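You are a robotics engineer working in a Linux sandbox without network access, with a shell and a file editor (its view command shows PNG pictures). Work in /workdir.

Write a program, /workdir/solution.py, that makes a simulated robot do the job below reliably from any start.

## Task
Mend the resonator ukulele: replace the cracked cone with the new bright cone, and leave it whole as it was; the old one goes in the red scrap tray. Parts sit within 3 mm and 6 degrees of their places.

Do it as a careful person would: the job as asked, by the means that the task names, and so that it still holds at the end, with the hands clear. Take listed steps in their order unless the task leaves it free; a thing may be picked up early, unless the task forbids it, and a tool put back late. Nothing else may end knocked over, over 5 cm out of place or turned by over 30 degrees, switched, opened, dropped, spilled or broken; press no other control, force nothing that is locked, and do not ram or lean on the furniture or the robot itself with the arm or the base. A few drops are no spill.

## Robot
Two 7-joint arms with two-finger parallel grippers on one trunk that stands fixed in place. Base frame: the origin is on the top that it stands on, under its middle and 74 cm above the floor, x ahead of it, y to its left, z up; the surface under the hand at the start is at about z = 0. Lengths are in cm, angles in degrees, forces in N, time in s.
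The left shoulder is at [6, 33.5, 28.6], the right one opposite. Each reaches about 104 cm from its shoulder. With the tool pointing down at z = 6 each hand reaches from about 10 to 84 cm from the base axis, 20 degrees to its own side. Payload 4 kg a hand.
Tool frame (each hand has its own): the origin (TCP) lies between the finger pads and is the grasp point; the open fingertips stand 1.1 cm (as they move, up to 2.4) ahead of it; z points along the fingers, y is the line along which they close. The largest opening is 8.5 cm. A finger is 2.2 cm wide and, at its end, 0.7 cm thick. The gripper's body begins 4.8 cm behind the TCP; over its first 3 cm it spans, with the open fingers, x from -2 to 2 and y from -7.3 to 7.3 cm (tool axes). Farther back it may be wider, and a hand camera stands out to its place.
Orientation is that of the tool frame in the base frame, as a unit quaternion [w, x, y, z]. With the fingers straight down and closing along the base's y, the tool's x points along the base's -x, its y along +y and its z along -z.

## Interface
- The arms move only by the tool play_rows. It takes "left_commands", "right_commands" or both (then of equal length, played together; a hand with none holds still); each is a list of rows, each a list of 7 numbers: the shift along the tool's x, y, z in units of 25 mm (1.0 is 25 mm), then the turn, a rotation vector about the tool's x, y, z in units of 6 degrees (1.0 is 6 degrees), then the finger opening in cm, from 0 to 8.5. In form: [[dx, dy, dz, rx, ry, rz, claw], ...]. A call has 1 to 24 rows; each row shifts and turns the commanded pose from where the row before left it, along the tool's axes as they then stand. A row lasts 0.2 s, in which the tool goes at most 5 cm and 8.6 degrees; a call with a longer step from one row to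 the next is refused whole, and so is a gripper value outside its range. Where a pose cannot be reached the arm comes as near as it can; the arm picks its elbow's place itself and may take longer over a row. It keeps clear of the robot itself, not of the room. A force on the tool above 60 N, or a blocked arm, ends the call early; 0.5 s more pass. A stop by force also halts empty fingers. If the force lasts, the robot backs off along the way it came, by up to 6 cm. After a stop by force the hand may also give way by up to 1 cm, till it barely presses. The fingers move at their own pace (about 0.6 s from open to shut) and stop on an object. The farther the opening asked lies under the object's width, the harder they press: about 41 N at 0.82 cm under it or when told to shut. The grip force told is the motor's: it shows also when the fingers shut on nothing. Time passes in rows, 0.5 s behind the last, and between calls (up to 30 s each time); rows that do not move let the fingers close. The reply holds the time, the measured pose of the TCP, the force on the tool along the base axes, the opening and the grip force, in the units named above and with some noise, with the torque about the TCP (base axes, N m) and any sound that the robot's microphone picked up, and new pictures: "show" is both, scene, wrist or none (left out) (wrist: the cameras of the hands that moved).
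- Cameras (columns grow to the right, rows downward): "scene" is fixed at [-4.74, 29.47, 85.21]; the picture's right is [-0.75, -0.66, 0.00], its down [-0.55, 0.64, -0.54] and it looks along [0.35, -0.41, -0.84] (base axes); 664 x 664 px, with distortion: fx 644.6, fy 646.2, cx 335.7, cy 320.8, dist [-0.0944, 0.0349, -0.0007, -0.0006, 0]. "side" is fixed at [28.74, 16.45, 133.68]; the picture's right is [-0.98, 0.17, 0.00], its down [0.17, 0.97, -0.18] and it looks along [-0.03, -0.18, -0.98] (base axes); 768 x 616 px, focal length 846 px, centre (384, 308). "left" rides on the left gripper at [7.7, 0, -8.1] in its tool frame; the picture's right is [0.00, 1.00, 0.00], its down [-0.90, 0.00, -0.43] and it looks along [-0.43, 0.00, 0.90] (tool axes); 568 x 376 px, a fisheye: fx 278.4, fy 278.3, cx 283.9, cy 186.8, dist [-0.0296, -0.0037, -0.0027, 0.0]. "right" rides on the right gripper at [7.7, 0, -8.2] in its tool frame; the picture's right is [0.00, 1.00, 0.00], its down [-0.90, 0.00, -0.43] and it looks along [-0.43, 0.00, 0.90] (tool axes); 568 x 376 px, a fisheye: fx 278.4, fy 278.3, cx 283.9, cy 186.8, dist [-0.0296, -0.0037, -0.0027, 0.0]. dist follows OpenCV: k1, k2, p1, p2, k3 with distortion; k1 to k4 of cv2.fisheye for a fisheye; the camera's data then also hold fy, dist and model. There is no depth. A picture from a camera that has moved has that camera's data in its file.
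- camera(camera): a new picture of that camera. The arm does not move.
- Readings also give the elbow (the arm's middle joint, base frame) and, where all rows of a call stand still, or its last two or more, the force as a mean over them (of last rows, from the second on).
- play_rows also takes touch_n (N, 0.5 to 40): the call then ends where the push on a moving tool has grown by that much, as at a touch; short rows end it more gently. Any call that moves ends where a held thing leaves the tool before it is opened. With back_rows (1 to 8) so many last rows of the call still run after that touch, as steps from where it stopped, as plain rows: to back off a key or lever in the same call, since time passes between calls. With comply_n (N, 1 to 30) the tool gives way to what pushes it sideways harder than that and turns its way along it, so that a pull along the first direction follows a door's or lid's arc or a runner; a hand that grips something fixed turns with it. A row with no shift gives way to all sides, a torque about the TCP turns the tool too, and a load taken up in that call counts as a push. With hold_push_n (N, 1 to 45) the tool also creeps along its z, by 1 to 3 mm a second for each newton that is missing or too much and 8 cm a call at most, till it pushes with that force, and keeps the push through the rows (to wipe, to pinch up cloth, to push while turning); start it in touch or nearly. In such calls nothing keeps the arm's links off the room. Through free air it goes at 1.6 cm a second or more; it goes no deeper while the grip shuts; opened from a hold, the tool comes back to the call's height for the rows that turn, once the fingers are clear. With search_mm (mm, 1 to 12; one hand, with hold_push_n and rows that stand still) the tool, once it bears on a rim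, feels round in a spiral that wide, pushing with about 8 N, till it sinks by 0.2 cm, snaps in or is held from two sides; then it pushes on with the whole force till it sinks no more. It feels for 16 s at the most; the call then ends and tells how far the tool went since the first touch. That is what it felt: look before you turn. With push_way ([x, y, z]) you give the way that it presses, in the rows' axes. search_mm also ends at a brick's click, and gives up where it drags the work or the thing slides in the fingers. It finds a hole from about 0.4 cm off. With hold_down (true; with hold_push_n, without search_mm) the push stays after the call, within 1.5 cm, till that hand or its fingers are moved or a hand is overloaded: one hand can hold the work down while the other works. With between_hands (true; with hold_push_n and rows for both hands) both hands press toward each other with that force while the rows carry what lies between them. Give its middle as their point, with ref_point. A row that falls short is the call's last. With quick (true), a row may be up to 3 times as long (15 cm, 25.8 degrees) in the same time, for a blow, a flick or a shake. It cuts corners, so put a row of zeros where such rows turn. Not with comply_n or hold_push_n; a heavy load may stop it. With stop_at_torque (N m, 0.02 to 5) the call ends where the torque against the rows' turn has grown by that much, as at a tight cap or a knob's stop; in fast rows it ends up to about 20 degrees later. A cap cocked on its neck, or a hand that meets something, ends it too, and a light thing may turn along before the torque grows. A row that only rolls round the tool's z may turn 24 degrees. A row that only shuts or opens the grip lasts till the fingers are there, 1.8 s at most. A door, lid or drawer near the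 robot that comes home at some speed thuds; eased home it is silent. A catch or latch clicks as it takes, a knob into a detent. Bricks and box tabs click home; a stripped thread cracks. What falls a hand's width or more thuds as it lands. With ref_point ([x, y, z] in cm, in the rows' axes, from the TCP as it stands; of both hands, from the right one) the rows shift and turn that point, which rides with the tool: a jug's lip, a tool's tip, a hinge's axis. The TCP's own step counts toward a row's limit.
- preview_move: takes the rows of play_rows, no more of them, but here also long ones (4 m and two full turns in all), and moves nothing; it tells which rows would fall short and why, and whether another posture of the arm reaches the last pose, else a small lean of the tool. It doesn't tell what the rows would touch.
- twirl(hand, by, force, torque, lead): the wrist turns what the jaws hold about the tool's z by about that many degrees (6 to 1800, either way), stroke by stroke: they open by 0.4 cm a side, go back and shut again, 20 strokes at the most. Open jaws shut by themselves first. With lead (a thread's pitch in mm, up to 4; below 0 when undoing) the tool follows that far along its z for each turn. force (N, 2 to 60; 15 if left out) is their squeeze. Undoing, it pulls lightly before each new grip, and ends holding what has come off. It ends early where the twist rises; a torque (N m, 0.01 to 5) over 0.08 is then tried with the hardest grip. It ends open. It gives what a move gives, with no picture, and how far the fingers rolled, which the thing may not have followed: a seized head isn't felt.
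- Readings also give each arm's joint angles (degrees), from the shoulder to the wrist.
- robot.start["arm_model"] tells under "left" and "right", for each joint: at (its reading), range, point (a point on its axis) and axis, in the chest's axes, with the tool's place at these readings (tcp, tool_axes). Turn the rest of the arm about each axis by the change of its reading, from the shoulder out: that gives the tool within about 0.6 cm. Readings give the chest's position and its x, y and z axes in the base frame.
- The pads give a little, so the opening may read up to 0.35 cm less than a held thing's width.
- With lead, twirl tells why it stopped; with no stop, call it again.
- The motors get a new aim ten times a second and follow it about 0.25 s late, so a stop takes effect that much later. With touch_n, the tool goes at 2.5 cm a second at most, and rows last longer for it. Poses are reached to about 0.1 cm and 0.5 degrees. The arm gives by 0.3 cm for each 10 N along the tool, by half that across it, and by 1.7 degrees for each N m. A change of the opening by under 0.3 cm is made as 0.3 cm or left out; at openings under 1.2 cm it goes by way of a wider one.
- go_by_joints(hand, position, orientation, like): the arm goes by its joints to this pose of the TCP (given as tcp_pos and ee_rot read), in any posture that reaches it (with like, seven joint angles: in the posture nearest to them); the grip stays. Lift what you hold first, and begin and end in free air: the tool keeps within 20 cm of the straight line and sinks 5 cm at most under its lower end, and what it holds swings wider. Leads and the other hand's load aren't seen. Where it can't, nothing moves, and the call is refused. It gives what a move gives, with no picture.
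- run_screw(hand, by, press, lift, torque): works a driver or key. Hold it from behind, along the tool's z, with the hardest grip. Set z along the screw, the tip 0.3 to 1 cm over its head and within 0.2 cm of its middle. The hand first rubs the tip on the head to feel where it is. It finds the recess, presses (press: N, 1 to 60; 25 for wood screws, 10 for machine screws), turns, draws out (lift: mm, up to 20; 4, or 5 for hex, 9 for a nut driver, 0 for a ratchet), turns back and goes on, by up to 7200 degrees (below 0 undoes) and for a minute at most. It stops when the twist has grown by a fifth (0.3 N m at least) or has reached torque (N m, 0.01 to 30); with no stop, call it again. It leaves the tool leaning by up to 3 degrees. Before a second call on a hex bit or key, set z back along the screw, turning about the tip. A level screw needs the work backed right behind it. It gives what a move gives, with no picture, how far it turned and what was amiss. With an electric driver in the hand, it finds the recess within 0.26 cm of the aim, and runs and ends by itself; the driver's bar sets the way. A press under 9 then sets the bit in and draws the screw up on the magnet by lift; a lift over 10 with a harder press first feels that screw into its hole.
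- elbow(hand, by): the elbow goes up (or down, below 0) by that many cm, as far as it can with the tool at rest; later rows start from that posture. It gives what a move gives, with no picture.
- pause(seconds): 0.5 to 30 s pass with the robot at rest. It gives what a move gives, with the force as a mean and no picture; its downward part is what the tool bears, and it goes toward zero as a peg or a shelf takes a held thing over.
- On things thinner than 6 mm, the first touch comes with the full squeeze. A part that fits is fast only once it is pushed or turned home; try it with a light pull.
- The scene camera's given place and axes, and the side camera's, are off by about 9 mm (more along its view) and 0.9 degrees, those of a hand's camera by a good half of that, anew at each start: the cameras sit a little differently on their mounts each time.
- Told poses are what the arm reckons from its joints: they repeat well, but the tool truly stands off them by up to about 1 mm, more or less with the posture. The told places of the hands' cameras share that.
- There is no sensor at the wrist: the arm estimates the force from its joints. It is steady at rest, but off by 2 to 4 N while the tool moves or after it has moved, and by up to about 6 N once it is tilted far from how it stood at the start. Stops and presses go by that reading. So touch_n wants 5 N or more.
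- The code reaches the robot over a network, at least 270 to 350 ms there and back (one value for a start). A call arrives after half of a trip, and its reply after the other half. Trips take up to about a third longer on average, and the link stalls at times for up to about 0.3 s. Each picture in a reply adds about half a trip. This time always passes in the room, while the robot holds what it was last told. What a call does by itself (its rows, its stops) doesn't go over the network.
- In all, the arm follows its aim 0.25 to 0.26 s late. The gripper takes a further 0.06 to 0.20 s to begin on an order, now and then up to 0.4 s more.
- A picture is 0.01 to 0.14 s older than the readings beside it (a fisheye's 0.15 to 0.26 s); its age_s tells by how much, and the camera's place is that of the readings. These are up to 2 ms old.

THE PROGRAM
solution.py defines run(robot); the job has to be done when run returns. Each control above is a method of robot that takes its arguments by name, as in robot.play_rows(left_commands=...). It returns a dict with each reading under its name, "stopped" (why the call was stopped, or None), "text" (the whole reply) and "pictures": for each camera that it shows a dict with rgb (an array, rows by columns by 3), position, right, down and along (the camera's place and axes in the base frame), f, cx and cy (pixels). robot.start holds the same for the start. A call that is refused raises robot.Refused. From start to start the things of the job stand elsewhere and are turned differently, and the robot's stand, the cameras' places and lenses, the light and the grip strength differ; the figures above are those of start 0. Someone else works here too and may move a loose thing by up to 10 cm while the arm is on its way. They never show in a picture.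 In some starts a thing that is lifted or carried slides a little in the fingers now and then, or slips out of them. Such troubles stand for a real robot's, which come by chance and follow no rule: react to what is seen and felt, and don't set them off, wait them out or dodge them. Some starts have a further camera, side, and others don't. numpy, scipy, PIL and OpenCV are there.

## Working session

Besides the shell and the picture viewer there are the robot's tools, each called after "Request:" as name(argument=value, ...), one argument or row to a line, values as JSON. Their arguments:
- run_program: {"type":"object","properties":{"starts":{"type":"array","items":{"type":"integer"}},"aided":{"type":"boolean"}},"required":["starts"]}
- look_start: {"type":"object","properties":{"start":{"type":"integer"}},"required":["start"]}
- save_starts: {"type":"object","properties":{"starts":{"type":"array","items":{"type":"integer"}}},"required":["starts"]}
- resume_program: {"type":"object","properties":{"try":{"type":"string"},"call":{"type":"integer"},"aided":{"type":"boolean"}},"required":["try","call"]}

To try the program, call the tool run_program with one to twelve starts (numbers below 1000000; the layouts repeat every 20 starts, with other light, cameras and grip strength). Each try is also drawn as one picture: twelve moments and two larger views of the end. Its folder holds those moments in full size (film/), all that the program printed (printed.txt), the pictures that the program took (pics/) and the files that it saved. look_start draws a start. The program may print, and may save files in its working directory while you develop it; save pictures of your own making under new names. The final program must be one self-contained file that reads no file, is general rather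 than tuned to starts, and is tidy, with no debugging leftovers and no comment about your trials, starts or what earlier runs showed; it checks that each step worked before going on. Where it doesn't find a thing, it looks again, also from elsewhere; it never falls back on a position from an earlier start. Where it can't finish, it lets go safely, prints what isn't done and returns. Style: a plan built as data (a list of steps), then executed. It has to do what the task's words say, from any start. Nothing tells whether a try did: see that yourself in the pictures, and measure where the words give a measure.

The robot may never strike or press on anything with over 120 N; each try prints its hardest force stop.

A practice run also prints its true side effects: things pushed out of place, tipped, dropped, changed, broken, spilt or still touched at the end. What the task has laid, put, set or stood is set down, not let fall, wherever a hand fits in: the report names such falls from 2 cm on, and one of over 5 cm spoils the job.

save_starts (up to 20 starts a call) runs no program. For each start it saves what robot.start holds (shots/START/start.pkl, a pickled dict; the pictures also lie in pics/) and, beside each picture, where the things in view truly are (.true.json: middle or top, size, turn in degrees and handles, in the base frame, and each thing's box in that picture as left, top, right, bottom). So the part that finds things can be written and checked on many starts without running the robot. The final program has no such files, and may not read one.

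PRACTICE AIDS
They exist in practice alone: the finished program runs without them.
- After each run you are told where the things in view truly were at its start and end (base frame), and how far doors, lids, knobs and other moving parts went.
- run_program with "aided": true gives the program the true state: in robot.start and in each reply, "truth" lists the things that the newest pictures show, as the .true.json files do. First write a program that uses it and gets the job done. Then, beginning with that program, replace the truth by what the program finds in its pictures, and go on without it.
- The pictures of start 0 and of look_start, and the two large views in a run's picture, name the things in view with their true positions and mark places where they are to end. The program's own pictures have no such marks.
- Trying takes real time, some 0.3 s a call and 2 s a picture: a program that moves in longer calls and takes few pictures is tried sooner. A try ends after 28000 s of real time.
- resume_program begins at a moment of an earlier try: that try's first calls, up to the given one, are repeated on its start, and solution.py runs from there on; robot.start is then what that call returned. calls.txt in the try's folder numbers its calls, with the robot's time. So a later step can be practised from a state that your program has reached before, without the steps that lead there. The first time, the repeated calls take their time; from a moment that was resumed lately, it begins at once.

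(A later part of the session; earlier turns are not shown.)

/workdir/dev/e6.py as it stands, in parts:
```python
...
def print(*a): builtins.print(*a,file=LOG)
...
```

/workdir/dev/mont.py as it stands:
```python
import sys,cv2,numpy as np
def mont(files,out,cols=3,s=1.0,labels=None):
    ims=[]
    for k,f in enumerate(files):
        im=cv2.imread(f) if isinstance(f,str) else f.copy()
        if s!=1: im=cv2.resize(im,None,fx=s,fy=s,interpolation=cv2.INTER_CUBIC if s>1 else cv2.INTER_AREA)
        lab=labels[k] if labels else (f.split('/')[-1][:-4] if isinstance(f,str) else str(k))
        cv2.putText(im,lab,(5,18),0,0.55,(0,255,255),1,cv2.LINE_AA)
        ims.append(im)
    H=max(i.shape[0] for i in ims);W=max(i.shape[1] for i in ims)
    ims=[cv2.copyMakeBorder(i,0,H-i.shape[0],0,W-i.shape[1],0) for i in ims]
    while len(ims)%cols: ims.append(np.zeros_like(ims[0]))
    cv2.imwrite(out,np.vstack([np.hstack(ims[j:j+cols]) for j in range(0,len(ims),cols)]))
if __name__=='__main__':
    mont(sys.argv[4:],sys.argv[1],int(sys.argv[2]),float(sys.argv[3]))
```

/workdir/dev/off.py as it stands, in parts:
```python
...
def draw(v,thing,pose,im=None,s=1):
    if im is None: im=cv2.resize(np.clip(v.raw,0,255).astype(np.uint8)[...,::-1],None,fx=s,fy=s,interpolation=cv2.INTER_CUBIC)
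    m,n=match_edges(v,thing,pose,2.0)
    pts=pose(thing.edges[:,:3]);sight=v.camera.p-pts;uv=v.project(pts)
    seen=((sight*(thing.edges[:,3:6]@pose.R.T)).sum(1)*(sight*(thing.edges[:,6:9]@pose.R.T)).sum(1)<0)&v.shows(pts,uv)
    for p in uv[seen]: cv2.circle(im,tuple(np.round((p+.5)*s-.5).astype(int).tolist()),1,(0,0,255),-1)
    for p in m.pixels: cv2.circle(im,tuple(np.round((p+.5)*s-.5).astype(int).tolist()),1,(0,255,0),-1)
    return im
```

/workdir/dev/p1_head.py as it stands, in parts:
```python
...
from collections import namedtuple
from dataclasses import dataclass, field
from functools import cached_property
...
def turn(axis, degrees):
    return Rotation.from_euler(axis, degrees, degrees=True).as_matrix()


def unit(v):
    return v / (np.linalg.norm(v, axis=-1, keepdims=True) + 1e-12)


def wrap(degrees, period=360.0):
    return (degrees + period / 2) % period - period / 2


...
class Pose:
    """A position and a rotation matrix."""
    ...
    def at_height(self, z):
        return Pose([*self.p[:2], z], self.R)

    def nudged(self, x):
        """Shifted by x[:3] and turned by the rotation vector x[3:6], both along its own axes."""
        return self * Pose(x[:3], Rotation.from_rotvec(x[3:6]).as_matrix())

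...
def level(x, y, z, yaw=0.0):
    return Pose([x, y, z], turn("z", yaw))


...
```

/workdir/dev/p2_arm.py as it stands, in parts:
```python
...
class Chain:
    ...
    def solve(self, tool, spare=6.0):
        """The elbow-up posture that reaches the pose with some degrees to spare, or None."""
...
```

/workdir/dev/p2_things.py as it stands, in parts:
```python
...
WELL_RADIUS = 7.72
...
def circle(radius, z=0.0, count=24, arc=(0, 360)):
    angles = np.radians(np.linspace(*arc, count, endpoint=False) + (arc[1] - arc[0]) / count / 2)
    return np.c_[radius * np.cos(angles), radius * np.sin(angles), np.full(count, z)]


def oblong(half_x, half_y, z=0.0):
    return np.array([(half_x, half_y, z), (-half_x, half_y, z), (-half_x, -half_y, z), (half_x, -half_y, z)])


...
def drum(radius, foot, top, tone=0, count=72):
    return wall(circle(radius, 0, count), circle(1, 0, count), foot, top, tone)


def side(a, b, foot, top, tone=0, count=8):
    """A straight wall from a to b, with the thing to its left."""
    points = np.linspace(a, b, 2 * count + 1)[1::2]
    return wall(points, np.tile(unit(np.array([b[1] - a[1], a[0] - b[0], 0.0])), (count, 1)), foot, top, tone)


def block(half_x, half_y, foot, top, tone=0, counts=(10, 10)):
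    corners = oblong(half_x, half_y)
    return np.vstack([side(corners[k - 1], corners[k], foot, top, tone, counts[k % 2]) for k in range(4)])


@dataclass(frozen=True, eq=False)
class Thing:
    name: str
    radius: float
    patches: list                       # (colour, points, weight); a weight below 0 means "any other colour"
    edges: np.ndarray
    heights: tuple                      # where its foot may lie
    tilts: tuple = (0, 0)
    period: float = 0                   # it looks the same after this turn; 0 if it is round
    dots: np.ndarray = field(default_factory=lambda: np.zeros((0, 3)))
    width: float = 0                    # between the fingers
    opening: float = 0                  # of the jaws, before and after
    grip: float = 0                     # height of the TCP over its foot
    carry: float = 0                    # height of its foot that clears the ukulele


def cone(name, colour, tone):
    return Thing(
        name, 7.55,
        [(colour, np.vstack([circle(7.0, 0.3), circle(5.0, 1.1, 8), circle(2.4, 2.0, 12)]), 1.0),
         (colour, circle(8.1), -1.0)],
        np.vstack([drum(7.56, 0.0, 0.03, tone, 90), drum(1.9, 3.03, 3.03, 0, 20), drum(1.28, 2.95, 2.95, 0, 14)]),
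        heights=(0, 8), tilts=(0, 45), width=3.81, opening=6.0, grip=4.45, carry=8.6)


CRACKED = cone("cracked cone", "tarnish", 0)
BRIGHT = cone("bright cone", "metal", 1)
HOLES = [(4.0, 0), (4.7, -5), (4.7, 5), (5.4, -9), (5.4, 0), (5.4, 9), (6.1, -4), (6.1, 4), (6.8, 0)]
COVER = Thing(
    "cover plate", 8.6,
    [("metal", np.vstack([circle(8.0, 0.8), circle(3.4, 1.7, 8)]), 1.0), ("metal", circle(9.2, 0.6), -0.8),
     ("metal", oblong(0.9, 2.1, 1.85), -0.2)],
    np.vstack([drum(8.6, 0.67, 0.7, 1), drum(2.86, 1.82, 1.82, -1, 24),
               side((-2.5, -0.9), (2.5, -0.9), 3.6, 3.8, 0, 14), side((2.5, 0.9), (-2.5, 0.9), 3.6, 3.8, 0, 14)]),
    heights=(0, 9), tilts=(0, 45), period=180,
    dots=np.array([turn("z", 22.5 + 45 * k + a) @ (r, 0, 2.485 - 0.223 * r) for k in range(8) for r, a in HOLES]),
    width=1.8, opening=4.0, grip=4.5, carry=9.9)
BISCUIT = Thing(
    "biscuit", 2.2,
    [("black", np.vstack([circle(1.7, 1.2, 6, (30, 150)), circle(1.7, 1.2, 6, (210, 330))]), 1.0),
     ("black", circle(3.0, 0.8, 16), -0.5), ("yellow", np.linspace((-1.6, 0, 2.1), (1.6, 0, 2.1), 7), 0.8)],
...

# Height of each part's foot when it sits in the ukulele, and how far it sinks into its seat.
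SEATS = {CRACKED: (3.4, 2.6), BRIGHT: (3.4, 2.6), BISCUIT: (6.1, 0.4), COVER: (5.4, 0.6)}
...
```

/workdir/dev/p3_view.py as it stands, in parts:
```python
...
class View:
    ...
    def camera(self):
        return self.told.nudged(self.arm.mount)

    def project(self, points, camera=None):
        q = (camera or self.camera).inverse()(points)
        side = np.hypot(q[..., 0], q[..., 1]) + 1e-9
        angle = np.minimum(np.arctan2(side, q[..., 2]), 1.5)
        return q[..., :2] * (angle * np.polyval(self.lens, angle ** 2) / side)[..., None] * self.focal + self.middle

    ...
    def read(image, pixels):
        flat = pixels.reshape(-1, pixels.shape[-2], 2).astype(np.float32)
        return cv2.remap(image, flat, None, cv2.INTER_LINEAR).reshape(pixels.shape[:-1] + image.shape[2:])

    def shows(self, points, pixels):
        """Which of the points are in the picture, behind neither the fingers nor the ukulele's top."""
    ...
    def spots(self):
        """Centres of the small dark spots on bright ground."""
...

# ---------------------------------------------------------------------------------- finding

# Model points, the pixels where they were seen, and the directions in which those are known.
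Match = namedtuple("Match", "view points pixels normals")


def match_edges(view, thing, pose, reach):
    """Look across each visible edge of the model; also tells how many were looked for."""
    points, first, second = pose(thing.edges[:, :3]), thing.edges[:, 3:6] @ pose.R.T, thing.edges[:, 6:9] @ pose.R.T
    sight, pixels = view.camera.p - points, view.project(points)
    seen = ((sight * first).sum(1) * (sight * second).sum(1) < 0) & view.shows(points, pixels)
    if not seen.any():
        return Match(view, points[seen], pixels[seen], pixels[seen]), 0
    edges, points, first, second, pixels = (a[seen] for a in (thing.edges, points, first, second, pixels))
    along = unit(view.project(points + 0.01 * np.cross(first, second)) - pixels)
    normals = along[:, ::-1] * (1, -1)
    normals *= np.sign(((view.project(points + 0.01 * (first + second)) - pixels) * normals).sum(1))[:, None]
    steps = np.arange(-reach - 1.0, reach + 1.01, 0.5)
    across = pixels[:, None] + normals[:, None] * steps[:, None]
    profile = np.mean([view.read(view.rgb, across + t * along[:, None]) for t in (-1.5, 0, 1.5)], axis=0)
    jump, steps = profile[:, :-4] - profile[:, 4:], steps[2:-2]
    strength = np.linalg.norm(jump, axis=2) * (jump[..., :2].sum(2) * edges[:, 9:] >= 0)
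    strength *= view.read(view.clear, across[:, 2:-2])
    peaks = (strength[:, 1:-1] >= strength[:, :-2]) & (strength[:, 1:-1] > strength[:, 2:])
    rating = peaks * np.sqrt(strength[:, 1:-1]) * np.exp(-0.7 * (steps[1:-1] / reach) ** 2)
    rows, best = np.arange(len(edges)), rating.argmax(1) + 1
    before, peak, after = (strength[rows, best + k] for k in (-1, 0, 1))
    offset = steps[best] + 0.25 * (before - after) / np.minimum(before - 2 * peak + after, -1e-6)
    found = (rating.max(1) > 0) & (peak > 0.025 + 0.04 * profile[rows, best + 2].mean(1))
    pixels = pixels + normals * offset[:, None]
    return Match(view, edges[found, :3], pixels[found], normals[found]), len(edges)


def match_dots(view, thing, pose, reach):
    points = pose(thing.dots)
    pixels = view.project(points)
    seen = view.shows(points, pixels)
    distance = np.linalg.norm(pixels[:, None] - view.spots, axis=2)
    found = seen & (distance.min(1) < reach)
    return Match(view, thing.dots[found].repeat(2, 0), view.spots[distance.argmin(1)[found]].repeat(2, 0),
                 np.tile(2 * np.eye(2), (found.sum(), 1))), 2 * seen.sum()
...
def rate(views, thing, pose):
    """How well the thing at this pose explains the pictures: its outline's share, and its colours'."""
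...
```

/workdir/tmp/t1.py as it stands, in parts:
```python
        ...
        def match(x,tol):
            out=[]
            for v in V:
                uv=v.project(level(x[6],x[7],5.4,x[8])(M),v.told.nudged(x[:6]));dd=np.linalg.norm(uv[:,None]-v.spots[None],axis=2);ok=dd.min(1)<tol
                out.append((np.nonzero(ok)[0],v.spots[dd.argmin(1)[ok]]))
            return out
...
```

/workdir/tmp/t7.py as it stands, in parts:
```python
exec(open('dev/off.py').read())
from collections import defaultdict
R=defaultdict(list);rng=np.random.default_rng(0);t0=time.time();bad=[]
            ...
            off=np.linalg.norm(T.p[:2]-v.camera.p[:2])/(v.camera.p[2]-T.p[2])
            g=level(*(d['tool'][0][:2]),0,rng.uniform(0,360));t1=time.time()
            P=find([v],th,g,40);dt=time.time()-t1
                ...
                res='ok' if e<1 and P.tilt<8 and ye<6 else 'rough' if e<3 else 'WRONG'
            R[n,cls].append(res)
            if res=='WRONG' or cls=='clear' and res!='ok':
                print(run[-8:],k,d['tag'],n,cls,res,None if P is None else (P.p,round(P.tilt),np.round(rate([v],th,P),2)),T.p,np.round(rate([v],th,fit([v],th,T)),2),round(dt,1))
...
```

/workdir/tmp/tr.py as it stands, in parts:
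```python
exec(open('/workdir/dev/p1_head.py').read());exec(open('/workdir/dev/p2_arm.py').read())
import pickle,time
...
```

```bash
cd /workdir && python3 - <<'EOF'
s=open('dev/p2_things.py').read()
a=s.index("@dataclass");b=s.index("# Height of each part's foot")
s=s[:a]+'''@dataclass(frozen=True, eq=False)
class Thing:
    name: str
    radius: float
    patches: list                       # (colour, points, weight); a weight below 0 means any other colour
    outlines: list                      # groups of edges, each of which has to be seen
    highest: float = 0                  # its foot lies no higher than this
    steepest: float = 0                 # and it tilts no more than this
    period: float = 0                   # it looks the same after this turn; 0 if it is round
    dots: np.ndarray = None
    width: float = 0                    # between the fingers
    opening: float = 0                  # of the jaws, before and after
    grip: float = 0                     # height of the TCP over its foot
    carry: float = 0                    # height of its foot that clears the ukulele


def cone(name, colour, tone):
    return Thing(
        name, 7.55,
        [(colour, np.vstack([circle(7.0, 0.3), circle(4.5, 1.3, 12)]), 1.0), (colour, circle(8.1), -1.0),
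         (colour, np.vstack([circle(1.6, 3.0, 8), circle(2.3, 2.1, 8)]), 0.4)],
        [drum(7.56, 0.0, 0.03, tone, 90), np.vstack([drum(1.9, 3.03, 3.03, 0, 20), drum(1.28, 2.95, 2.95, 0, 14)])],
        highest=8, steepest=45, width=3.81, opening=6.0, grip=4.45, carry=8.6)


CRACKED = cone("cracked cone", "tarnish", 0)
BRIGHT = cone("bright cone", "metal", 1)
HOLES = [(4.0, 0), (4.7, -5), (4.7, 5), (5.4, -9), (5.4, 0), (5.4, 9), (6.1, -4), (6.1, 4), (6.8, 0)]
COVER = Thing(
    "cover plate", 8.6,
    [("metal", np.vstack([circle(8.0, 0.8), circle(3.4, 1.7, 8)]), 1.0), ("metal", circle(9.2, 0.6), -0.8),
     ("metal", np.linspace((-2.4, 0, 3.9), (2.4, 0, 3.9), 7), 0.2)],
    [drum(8.6, 0.67, 0.7, 1), drum(2.86, 1.82, 1.82, -1, 24),
     np.vstack([side((-2.5, -0.9), (2.5, -0.9), 3.6, 3.8, 0, 14), side((2.5, 0.9), (-2.5, 0.9), 3.6, 3.8, 0, 14)])],
    highest=9, steepest=45, period=180,
    dots=np.array([turn("z", 22.5 + 45 * k + a) @ (r, 0, 2.485 - 0.223 * r) for k in range(8) for r, a in HOLES]),
    width=1.8, opening=4.0, grip=4.5, carry=9.9)
BISCUIT = Thing(
    "biscuit", 2.2,
    [("black", np.vstack([circle(1.6, 1.2, 6, (30, 150)), circle(1.6, 1.2, 6, (210, 330))]), 1.0),
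     ("black", circle(3.0, 0.8, 16), -0.5), ("yellow", np.linspace((-1.6, 0, 2.0), (1.6, 0, 2.0), 7), 0.8)],
    [drum(2.2, 0.41, 1.18, -1, 48), block(1.9, 0.205, 1.35, 2.1, 1, (3, 12))],
    highest=8, steepest=35, period=180, width=0.41, opening=3.0, grip=3.8, carry=7.9)
# The biscuit lying on its saddle, described with its peg upward.
UPTURNED = Thing(
    "biscuit", 2.2,
    [("black", np.vstack([circle(1.7, 1.8, 16), circle(0.6, 2.2, 4)]), 1.0), ("black", circle(3.0, 1.4, 16), -1.0)],
    [drum(2.2, 1.02, 1.79, -1, 48), drum(1.15, 2.15, 2.15, 0, 16)],
    highest=7, steepest=50, width=4.4, opening=6.4, grip=2.9, carry=8.5)
TRAY = Thing(
    "red tray", 9.25,
    [("red", block(8.4, 8.4, 1.2, 1.2, counts=(4, 4))[:, :3], 1.0),
     ("red", block(10.4, 10.4, 1.2, 1.2, counts=(4, 4))[:, :3], -1.0)],
    [block(9.28, 9.28, 0.25, 1.85, counts=(20, 20))], period=90)
UKULELE = Thing(
    "ukulele", 10.3,
    [("wood", circle(9.5, 6, 20, (115, 425)), 1.0), ("wood", circle(7.0, 6), -0.7),
     ("wood", oblong(5.5, 1.8, 6) + (0, 12.8, 0), 0.3), ("wood", oblong(1.2, 2.0, 6.4) + (0, 13.5, 0), -0.3)],
    [drum(WELL_RADIUS, 5.82, 5.82, -1, 90),
     np.vstack([side((2.34, 10.5), (1.78, 38), 6.4, 6.4, 0, 20), side((-1.78, 38), (-2.34, 10.5), 6.4, 6.4, 0, 20)]
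               + [side(*[(3.64 * k + 0.46 * way, 11.4), (4.15 * k + 0.46 * way, 14.6)][::way], 5.95, 5.95, -1, 6)
                  for k in (-1, 1) for way in (-1, 1)])],
    period=360)
# With its cover on, the well's rim is hidden.
WHOLE_UKULELE = replace(UKULELE, outlines=[drum(8.6, 6.07, 6.1, 1), UKULELE.outlines[1]])

'''+s[b:]
open('dev/p2_things.py','w').write(s)
s=open('dev/p1_head.py').read()
s=s.replace("dataclass, field","dataclass, replace")
open('dev/p1_head.py','w').write(s)
s=open('dev/p3_view.py').read()
a=s.index("# ---------------------------------------------------------------------------------- finding")
s=s[:a]+'''# ---------------------------------------------------------------------------------- finding

# Model points, the pixels where they were seen, the directions in which those are known, and
# how many were looked for.
Match = namedtuple("Match", "view points pixels normals sought")


def match_edges(view, edges, pose, reach):
    """Look across each visible edge of the model for the picture's edge."""
    points, first, second = pose(edges[:, :3]), edges[:, 3:6] @ pose.R.T, edges[:, 6:9] @ pose.R.T
    sight, pixels = view.camera.p - points, view.project(points)
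    seen = ((sight * first).sum(1) * (sight * second).sum(1) < 0) & view.shows(points, pixels)
    edges, points, first, second, pixels = (a[seen] for a in (edges, points, first, second, pixels))
    if not seen.any():
        return Match(view, points, pixels, pixels, 0)
    along = unit(view.project(points + 0.01 * np.cross(first, second)) - pixels)
    normals = along[:, ::-1] * (1, -1)
    normals *= np.sign(((view.project(points + 0.01 * (first + second)) - pixels) * normals).sum(1))[:, None]
    steps = np.arange(-reach - 1.0, reach + 1.01, 0.5)
    across = pixels[:, None] + normals[:, None] * steps[:, None]
    profile = np.mean([view.read(view.rgb, across + t * along[:, None]) for t in (-1.5, 0, 1.5)], axis=0)
    jump, steps = profile[:, :-4] - profile[:, 4:], steps[2:-2]
    strength = np.linalg.norm(jump, axis=2) * (jump[..., :2].sum(2) * edges[:, 9:] >= 0)
    peaks = (strength[:, 1:-1] >= strength[:, :-2]) & (strength[:, 1:-1] > strength[:, 2:])
    peaks &= view.read(view.clear, across[:, 3:-3]) > 0
    rating = peaks * np.sqrt(strength[:, 1:-1]) * np.exp(-0.7 * (steps[1:-1] / reach) ** 2)
    rows, best = np.arange(len(edges)), rating.argmax(1) + 1
    before, peak, after = (strength[rows, best + k] for k in (-1, 0, 1))
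    offset = steps[best] + 0.25 * (before - after) / np.minimum(before - 2 * peak + after, -1e-6)
    found = (rating.max(1) > 0) & (peak > 0.025 + 0.04 * profile[rows, best + 2].mean(1))
    pixels = pixels + normals * offset[:, None]
    return Match(view, edges[found, :3], pixels[found], normals[found], len(edges))


def match_dots(view, dots, pose, reach):
    """Pair the model's dots with the picture's spots; each pair counts along both axes, and doubly."""
    points = pose(dots)
    pixels = view.project(points)
    seen = view.shows(points, pixels)
    distance = np.linalg.norm(pixels[:, None] - view.spots, axis=2)
    found = seen & (distance.min(1) < reach)
    return Match(view, dots[found].repeat(2, 0), view.spots[distance.argmin(1)[found]].repeat(2, 0),
                 np.tile(2 * np.eye(2), (found.sum(), 1)), 2 * seen.sum())


def misses(match, pose, camera=None):
    return ((match.view.project(pose(match.points), camera) - match.pixels) * match.normals).sum(1)


def hits(matches, pose):
    return sum((np.abs(misses(m, pose)) < np.linalg.norm(m.normals, axis=1)).sum() for m in matches)


def adjust(residuals, x, leeway, scatter):
    """Robust least squares; leeway tells how far each unknown is expected to lie from zero."""
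    for _ in range(3):
        r = residuals(x)
        J = np.transpose([(residuals(x + 1e-4 * e) - r) / 1e-4 for e in np.eye(len(x))])
        weights = (scatter / (scatter ** 2 + r ** 2)) ** 2
        x = x - np.linalg.solve(J.T * weights @ J + np.diag(leeway ** -2.0), J.T @ (weights * r) + x / leeway ** 2)
    return x


def fit(views, thing, guess, reach=8.0, leeway=None):
    """Draw the thing's edges and dots onto those in the pictures."""
    if leeway is None:
        leeway = LOOSE if thing.steepest else FLAT
    leeway, edges = leeway * (1, 1, 1, 1, 1, thing.period > 0) + 1e-5, np.vstack(thing.outlines)

    def matches(pose, reach, dots):
        return ([match_edges(view, edges, pose, reach) for view in views]
                + [match_dots(view, dots, pose, reach) for view in views if dots is not None])

    def settle(guess, reaches, dots=None):
        x = np.zeros(6)
        for reach in reaches:
            found = matches(guess.nudged(x), reach, dots)
            x = adjust(lambda x: np.concatenate([misses(m, guess.nudged(x)) for m in found]), x, leeway, 0.3 * reach)
        return guess.nudged(x)

    pose = settle(guess, np.geomspace(reach, 2.0, 5))
    if thing.period and leeway[5] > 0.1:
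        pose = max((pose.spun(angle) for angle in sorted(np.arange(-21, 22, 1.5), key=abs)),
                   key=lambda pose: sum(len(m.points) for m in matches(pose, 2.0, thing.dots)))
    return settle(pose, (4.0, 3.0, 2.0), thing.dots)


def colour_shares(views, thing, places, turns):
    """For each patch of the thing and each of many poses, the share that has the right colour."""
    shares = []
    for colour, patch, weight in thing.patches:
        points, right, count = places[:, None] + patch @ turns.transpose(0, 2, 1), 0.0, 0.0
        for view in views:
            pixels = view.project(points)
            shown, like = view.shows(points, pixels), view.read(view.like(colour), pixels)
            right += np.where(shown, like if weight > 0 else 1 - like, 0.15).sum(1)
            count += np.where(shown, 1.0, 0.3).sum(1)
        shares.append(right / count)
    return np.array(shares)


def shares(views, thing, pose):
    """For each outline and patch of the thing at this pose, the share that the pictures bear out."""
    groups = [[match_edges(view, edges, pose, 3.5) for view in views] for edges in thing.outlines]
    if thing.dots is not None:
        groups.append([match_dots(view, thing.dots, pose, 2.0) for view in views])
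    return np.r_[[(hits(group, pose) + 1) / (sum(m.sought for m in group) + 3) for group in groups],
                 colour_shares(views, thing, pose.p[None], pose.R[None])[:, 0]]


def propose(views, thing, near, within):
    """The poses where the colours fit best: random tries, each bettered in shrinking steps."""
    random, view, count = np.random.default_rng(0), views[-1], 4000
    colour, patch, _ = thing.patches[0]
    rows, columns = np.nonzero((view.like(colour) > 0.5) & (view.clear > 0))
    if not len(rows):
        return []
    picks, free = random.integers(len(rows), size=count), float(thing.steepest > 0)
    angles = np.c_[random.uniform(0, 360, count), thing.steepest * random.random(count) ** 2, random.uniform(0, 360, count)]
    turns = Rotation.from_euler("ZXZ", angles, degrees=True).as_matrix()
    offsets = np.einsum("nij,nj->ni", turns, patch[random.integers(len(patch), size=count)])
    places = view.at_height(np.c_[columns, rows][picks], thing.highest * random.random(count) ** 2 + offsets[:, 2]) - offsets
    weights = np.abs([weight for _, _, weight in thing.patches])

    def score(places, turns):
        tilt = np.arccos(np.clip(turns[:, 2, 2], -1, 1))
        sunk = np.maximum(0.8 * thing.radius * np.sin(tilt) - 1.0 - places[:, 2], 0)
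        wrong = (tilt > np.radians(thing.steepest + 1)) | (places[:, 2] > thing.highest + 0.1)
        wrong |= np.linalg.norm(places[:, :2] - near[:2], axis=1) > within
        return weights @ colour_shares(views, thing, places, turns) / weights.sum() - 0.05 * (tilt + sunk) - wrong

    def varied(order, alike, most):
        kept = []
        for k in order:
            if (np.linalg.norm(places[kept, :2] - places[k, :2], axis=1) < thing.radius).sum() < alike:
                kept.append(k)
        return kept[:most]

    kept = varied(np.argsort(-score(places, turns))[:600], 6, 30)
    places, turns, rows = places[kept], turns[kept], np.arange(len(kept))
    for size in np.geomspace(1, 0.12, 16):
        noise = size * random.normal(size=(len(kept), 24, 7)) * (random.random((len(kept), 24, 7)) < 0.5)
        noise[:, 0] = 0
        sight = unit(places - view.camera.p)[:, None]
        tried = places[:, None] + thing.radius * noise[..., :3] * (0.2, 0.2, 0.1 * free) + 2 * free * noise[..., 3:4] * sight
        spun = Rotation.from_rotvec((noise[..., 4:] * (0.2 * free, 0.2 * free, 0.6)).reshape(-1, 3)).as_matrix()
        spun = spun.reshape(len(kept), 24, 3, 3) @ turns[:, None]
        scores = score(tried.reshape(-1, 3), spun.reshape(-1, 3, 3)).reshape(len(kept), 24)
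        places, turns = tried[rows, scores.argmax(1)], spun[rows, scores.argmax(1)]
    best = scores.max(1)
    return [Pose(places[k], turns[k]) for k in varied(np.argsort(-best), 4, 10) if best[k] > 0.65]


def find(views, thing, guess, within=0.0):
    """The thing's pose at the guess, or else anywhere within that distance of it; None if unseen."""
    def merit(pose):
        seen = shares(views, thing, pose)
        return seen.mean() if seen.min() > 0.4 and seen[0] > 0.55 and pose.p[2] > -1 else 0.0

    tries = [fit(views, thing, guess)]
    if within and merit(tries[0]) < 0.75:
        tries += [fit(views, thing, pose, 10.0) for pose in propose(views, thing, guess.p, within)]
    if thing.dots is not None:
        tries += [pose.spun(angle) for pose in tries for angle in (45, 90, 135)]
    best = max(tries, key=merit)
    if merit(best) < 0.68:
        return None
    turned = wrap(guess.yaw - best.yaw)
    return best.spun(thing.period * np.round(turned / thing.period) if thing.period else turned)
'''
s=s.replace('''Match = namedtuple("Match", "view points pixels normals sought")
''','''Match = namedtuple("Match", "view points pixels normals sought")
# How far a thing may lie from a guess: shifts in cm and turns in radians, along its own axes.
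LOOSE = np.array([2.0, 2.0, 1.0, 0.15, 0.15, 0.3])
FLAT = np.array([2.0, 2.0, 0.0, 0.0, 0.0, 0.3])
''')
open('dev/p3_view.py','w').write(s)
s=open('dev/off.py').read()
s=s.replace("m,n=match_edges(v,thing,pose,2.0)","E=np.vstack(thing.outlines);m=match_edges(v,E,pose,3.0)").replace("thing.edges","E")
open('dev/off.py','w').write(s)
s=open('tmp/t7.py').read()
s=s.replace("rate(","shares(").replace("            g=level(","            if n=='resonator ukulele' and covered: th=WHOLE_UKULELE\n            g=level(")
s=s.replace("            R[n,cls].append(res)","            R[n,cls].append(res)\n            if cls=='clear': Q[th.name+str(covered and n[0]=='r')].append(shares([v],th,fit([v],th,T)))")
s=s.replace("bad=[]","Q=defaultdict(list)")+"for k,a in Q.items(): print(k,np.min(a,0),np.median(a,0))\n"
open('tmp/t7.py','w').write(s)
EOF
export OMP_NUM_THREADS=1; python3 tmp/t7.py 0 > tmp/o0.txt & python3 tmp/t7.py 1 > tmp/o1.txt; wait; tail -n 45 tmp/o0.txt | cut -c1-220; tail -n 45 tmp/o1.txt | cut -c1-220
```

```text
Traceback (most recent call last):
  File "/workdir/tmp/t7.py", line 6, in <module>
    for k,d in enumeshares(D):
               ^^^^^^^^^^^
NameError: name 'enumeshares' is not defined
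Traceback (most recent call last):
  File "/workdir/tmp/t7.py", line 6, in <module>
    for k,d in enumeshares(D):
               ^^^^^^^^^^^
NameError: name 'enumeshares' is not defined
```

```bash
cd /workdir && sed -i 's/enumeshares/enumerate/' tmp/t7.py; export OMP_NUM_THREADS=1; python3 tmp/t7.py 0 > tmp/o0.txt & python3 tmp/t7.py 1 > tmp/o1.txt; wait; tail -n 45 tmp/o0.txt | cut -c1-220; tail -n 45 tmp/o1.txt | cut -c1-220
```

```text
_start12 35 cup resonator ukulele clear none None [39.8 -4.5  0. ] [0.98 0.97 0.53 1.   0.67 0.97] 0.4
_start12 37 hover bridge biscuit bright cone poor WRONG (array([43.59, -6.12, -0.49]), 14, array([0.89, 0.35, 0.69, 0.73, 1.  ])) [39.8 -4.4  3.4] [0.88 0.88 0.6  0.66 0.86] 0.3
_start12 40 trouble resonator ukulele clear none None [39.8 -4.5  0. ] [0.49 0.18 0.65 0.93 0.   0.25] 0.4
_start21 17 hover bridge biscuit bridge biscuit clear none None [39.8 -9.5  6.1] [0.51 0.94 1.   1.   1.  ] 0.4
_start21 17 hover bridge biscuit cracked cone clear none None [39.8 -9.5  3.4] [0.93 0.27 0.99 0.88 0.25] 0.3
_start21 17 hover bridge biscuit resonator ukulele clear none None [39.8 -9.5  0. ] [0.98 0.94 0.64 0.93 0.68 0.91] 0.4
_start21 22 tray resonator ukulele clear none None [39.8 -9.5  0. ] [0.87 0.33 0.89 0.84 0.5  0.5 ] 0.4
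_start21 27 laid cracked cone resonator ukulele clear none None [39.8 -9.5  0. ] [0.96 0.33 0.8  0.77 0.5  0.5 ] 0.3
_start21 34 laid bright cone bright cone clear none None [39.8 -9.4  3.4] [0.86 0.81 0.27 0.93 0.95] 0.3
_start27 16 laid cover plate cover plate clear none None [54.8 39.4  0. ] [0.97 0.78 0.26 0.99 0.99 0.99 1.  ] 0.7
_start27 21 laid bridge biscuit cracked cone poor WRONG (array([42.9 , -4.87,  1.24]), 1, array([0.89, 0.5 , 0.75, 0.69, 0.9 ])) [39.8 -4.5  3.4] [0.89 0.88 0.75 0.69 0.81] 0.3
_start27 22 tray resonator ukulele clear none None [39.8 -4.5  0. ] [0.88 0.6  0.85 0.97 0.24 0.5 ] 0.3
_start27 27 laid cracked cone resonator ukulele clear none None [39.8 -4.5  0. ] [0.96 0.33 0.75 0.85 0.5  0.5 ] 0.3
_start27 28 well resonator ukulele clear none None [39.8 -4.5  0. ] [0.98 0.97 0.6  1.   0.71 0.95] 0.4
_start27 29 well resonator ukulele clear none None [39.8 -4.5  0. ] [0.98 0.94 0.62 0.99 0.88 0.83] 0.3
_start27 34 laid bright cone resonator ukulele clear none None [39.8 -4.5  0. ] [0.97 0.95 0.52 0.99 0.97 0.87] 0.3
_start27 36 cup bright cone clear none None [39.8 -4.5  3.4] [0.94 0.86 0.6  0.88 1.  ] 0.3
_start27 36 cup resonator ukulele clear none None [39.8 -4.5  0. ] [0.97 0.96 0.6  0.97 0.95 0.82] 0.3
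_start27 43 hover cover plate cover plate clear none None [54.8 39.4  0. ] [0.97 0.78 0.16 0.99 0.99 0.99 1.  ] 0.6
_start30 21 laid bridge biscuit cracked cone poor WRONG (array([ 23.33, -10.11,   7.16]), 5, array([0.94, 0.5 , 0.48, 0.77, 0.85])) [29.8 -9.5  3.4] [0.83 0.75 0.72 0.6  0.72] 0.3
_start30 22 tray bridge biscuit clear none None [ 14.3 -12.5   0. ] [0.88 0.52 0.   0.95 0.31] 0.3
_start30 22 tray resonator ukulele clear none None [29.8 -9.5  0. ] [0.95 0.33 0.9  0.91 0.24 0.24] 0.3
_start30 36 cup bright cone clear WRONG (array([41.49, 28.73,  3.44]), 0, array([0.91, 0.38, 0.82, 0.9 , 0.55])) [29.8 -9.5  3.4] [0.91 0.81 0.63 0.88 1.  ] 0.3
_start30 37 hover bridge biscuit bright cone poor WRONG (array([ 35.25, -10.06,  -0.31]), 1, array([0.86, 0.55, 0.76, 0.66, 0.76])) [29.8 -9.5  3.4] [0.85 0.33 0.63 0.62 0.66] 0.3
_start35 6 survey red scrap tray poor WRONG (array([ 31.5 , -24.45,   0.  ]), 0, array([0.69, 0.75, 0.71])) [ 31.3 -28.    0. ] [0.88 1.   0.99] 0.3
('bridge biscuit', 'clear') {'ok': 7, 'none': 2}
('bridge biscuit', 'poor') {'none': 56, 'ok': 3}
('bright cone', 'clear') {'ok': 22, 'WRONG': 1, 'none': 4}
('bright cone', 'poor') {'none': 24, 'ok': 16, 'WRONG': 2}
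('cover plate', 'clear') {'ok': 27, 'none': 2}
('cover plate', 'poor') {'none': 34, 'ok': 6}
('cracked cone', 'clear') {'ok': 12, 'none': 1}
('cracked cone', 'poor') {'none': 41, 'ok': 12, 'WRONG': 3}
('red scrap tray', 'clear') {'ok': 23}
('red scrap tray', 'poor') {'none': 21, 'ok': 24, 'WRONG': 1}
('resonator ukulele', 'clear') {'none': 14, 'ok': 6}
('resonator ukulele', 'poor') {'ok': 31, 'none': 18}
135.38298320770264
cover plateFalse [0.86 0.48 0.16 0.52 0.86 0.71 0.86] [0.97 0.78 0.77 0.8  1.   0.93 1.  ]
bright coneFalse [0.8  0.38 0.27 0.73 0.95] [0.98 0.68 1.   0.96 1.  ]
red trayTrue [0.66 0.97 0.92] [0.86 1.   1.  ]
biscuitFalse [0.51 0.52 0.   0.95 0.31] [0.88 0.85 1.   1.   1.  ]
cracked coneFalse [0.93 0.27 0.76 0.79 0.25] [0.98 0.89 0.93 0.98 0.99]
ukuleleFalse [0.49 0.18 0.52 0.77 0.   0.24] [0.96 0.93 0.64 0.97 0.8  0.83]
red trayFalse [0.72 0.98 0.94] [0.91 0.99 0.96]
_start24 41 laid bridge biscuit bright cone clear none None [39.9 -4.6  3.4] [0.98 0.16 0.61 0.87 0.25] 0.3
_start24 41 laid bridge biscuit resonator ukulele clear rough (array([39.78, -4.5 ,  0.  ]), 0, array([0.97, 0.45, 0.62, 0.97, 0.5 , 0.88])) [39.8 -4.5  0. ] [0.97 0.95 0.49 0.97 0.99 0.87] 0.4
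_start24 42 via bright cone poor WRONG (array([54.55, 38.69,  0.63]), 12, array([0.58, 0.28, 0.84, 0.64, 0.64])) [39.9 -4.6  3.4] [0.33 0.33 0.5  0.5  0.5 ] 0.3
8_start3 6 survey red scrap tray clear none None [ 31.3 -28.    0. ] [0.92 1.   0.99] 0.3
8_start3 21 trouble cracked cone clear none None [39.8 -4.5  3.4] [0.45 0.7  0.69 0.76 0.99] 0.2
8_start3 21 trouble resonator ukulele clear none None [39.8 -4.5  0. ] [0.71 0.24 0.65 0.85 0.5  1.  ] 0.2
_start33 21 laid bridge biscuit cracked cone poor WRONG (array([44.5 , -9.82,  0.11]), 1, array([0.86, 0.43, 0.79, 0.65, 0.83])) [39.8 -9.5  3.4] [0.85 0.75 0.71 0.62 0.69] 0.2
_start33 27 laid cracked cone resonator ukulele clear none None [39.8 -9.5  0. ] [0.96 0.33 0.78 0.77 0.5  0.5 ] 0.3
_start33 28 well resonator ukulele clear none None [39.8 -9.5  0. ] [0.98 0.9  0.59 1.   0.74 0.91] 0.3
_start33 29 well resonator ukulele clear none None [39.8 -9.5  0. ] [0.94 0.92 0.63 0.99 0.88 0.81] 0.3
_start33 36 cup resonator ukulele clear none None [39.8 -9.5  0. ] [0.97 0.96 0.48 0.96 0.95 0.87] 0.3
_start33 37 hover bridge biscuit bright cone poor WRONG (array([45.02, -9.89, -0.31]), 1, array([0.82, 0.64, 0.73, 0.66, 0.75])) [39.9 -9.5  3.4] [0.85 0.67 0.61 0.62 0.66] 0.3
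_start37 6 survey red scrap tray poor WRONG (array([ 31.55, -24.48,   0.  ]), 0, array([0.69, 0.75, 0.71])) [ 31.3 -28.    0. ] [0.88 1.   0.99] 0.2
_start37 12 hover cover plate cover plate clear none None [39.8 -4.5  5.4] [0.85 0.78 0.9  0.99 0.99 0.71 1.  ] 0.6
_start37 27 laid cracked cone resonator ukulele clear none None [39.8 -4.5  0. ] [0.96 0.33 0.79 0.83 0.5  0.5 ] 0.3
_start37 36 cup resonator ukulele clear none None [39.8 -4.5  0. ] [0.95 0.94 0.6  0.97 0.95 0.83] 0.3
_start37 41 laid bridge biscuit bright cone clear none None [39.9 -4.4  3.4] [0.98 0.05 0.75 0.88 0.25] 0.3
_start37 41 laid bridge biscuit resonator ukulele clear none None [39.8 -4.5  0. ] [0.97 0.95 0.48 0.97 0.97 0.9 ] 0.3
8_start8 16 laid cover plate cover plate clear none None [54.9 39.6  0. ] [0.97 0.78 0.39 0.99 0.99 0.99 1.  ] 0.6
8_start8 17 hover bridge biscuit cracked cone clear none None [39.8 -4.5  3.4] [0.96 0.08 1.   0.9  0.25] 0.3
8_start8 17 hover bridge biscuit resonator ukulele clear none None [39.8 -4.5  0. ] [0.98 0.92 0.6  0.94 0.86 0.88] 0.3
8_start8 34 laid bright cone resonator ukulele clear none None [39.8 -4.5  0. ] [0.98 0.95 0.58 0.99 1.   0.85] 0.3
8_start8 35 cup resonator ukulele clear none None [39.8 -4.5  0. ] [0.98 0.92 0.58 1.   0.83 0.91] 0.3
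8_start8 41 laid bridge biscuit bright cone clear WRONG (array([51.46, 33.57,  3.51]), 1, array([0.89, 0.42, 0.82, 0.89, 0.65])) [39.8 -4.5  3.4] [0.97 0.03 0.69 0.88 0.22] 0.3
8_start8 41 laid bridge biscuit resonator ukulele clear none None [39.8 -4.5  0. ] [0.97 0.96 0.56 0.97 1.   0.84] 0.3
('bridge biscuit', 'clear') {'ok': 11}
('bridge biscuit', 'poor') {'WRONG': 1, 'ok': 2, 'none': 65}
('bright cone', 'clear') {'WRONG': 1, 'ok': 31, 'none': 2}
('bright cone', 'poor') {'WRONG': 2, 'ok': 15, 'rough': 1, 'none': 28}
('cover plate', 'clear') {'ok': 36, 'none': 2}
('cover plate', 'poor') {'ok': 4, 'none': 38}
('cracked cone', 'clear') {'ok': 11, 'none': 2}
('cracked cone', 'poor') {'WRONG': 2, 'ok': 16, 'none': 49}
('red scrap tray', 'clear') {'ok': 27, 'none': 1}
('red scrap tray', 'poor') {'WRONG': 1, 'ok': 25, 'none': 26}
('resonator ukulele', 'clear') {'ok': 6, 'rough': 1, 'none': 15}
('resonator ukulele', 'poor') {'ok': 36, 'none': 22}
157.33246159553528
cover plateFalse [0.84 0.59 0.39 0.62 0.97 0.71 0.86] [0.97 0.78 0.77 0.98 0.99 0.93 1.  ]
bright coneFalse [0.81 0.03 0.61 0.87 0.22] [0.98 0.68 1.   0.96 1.  ]
red trayTrue [0.69 0.97 0.92] [0.88 1.   1.  ]
biscuitFalse [0.57 0.52 0.5  0.79 0.82] [0.92 0.94 1.   1.   1.  ]
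cracked coneFalse [0.45 0.08 0.69 0.76 0.25] [0.98 0.89 0.92 1.   1.  ]
ukuleleFalse [0.71 0.24 0.48 0.77 0.24 0.5 ] [0.97 0.93 0.6  0.97 0.89 0.87]
red trayFalse [0.69 0.97 0.92] [0.9  0.99 0.94]
```

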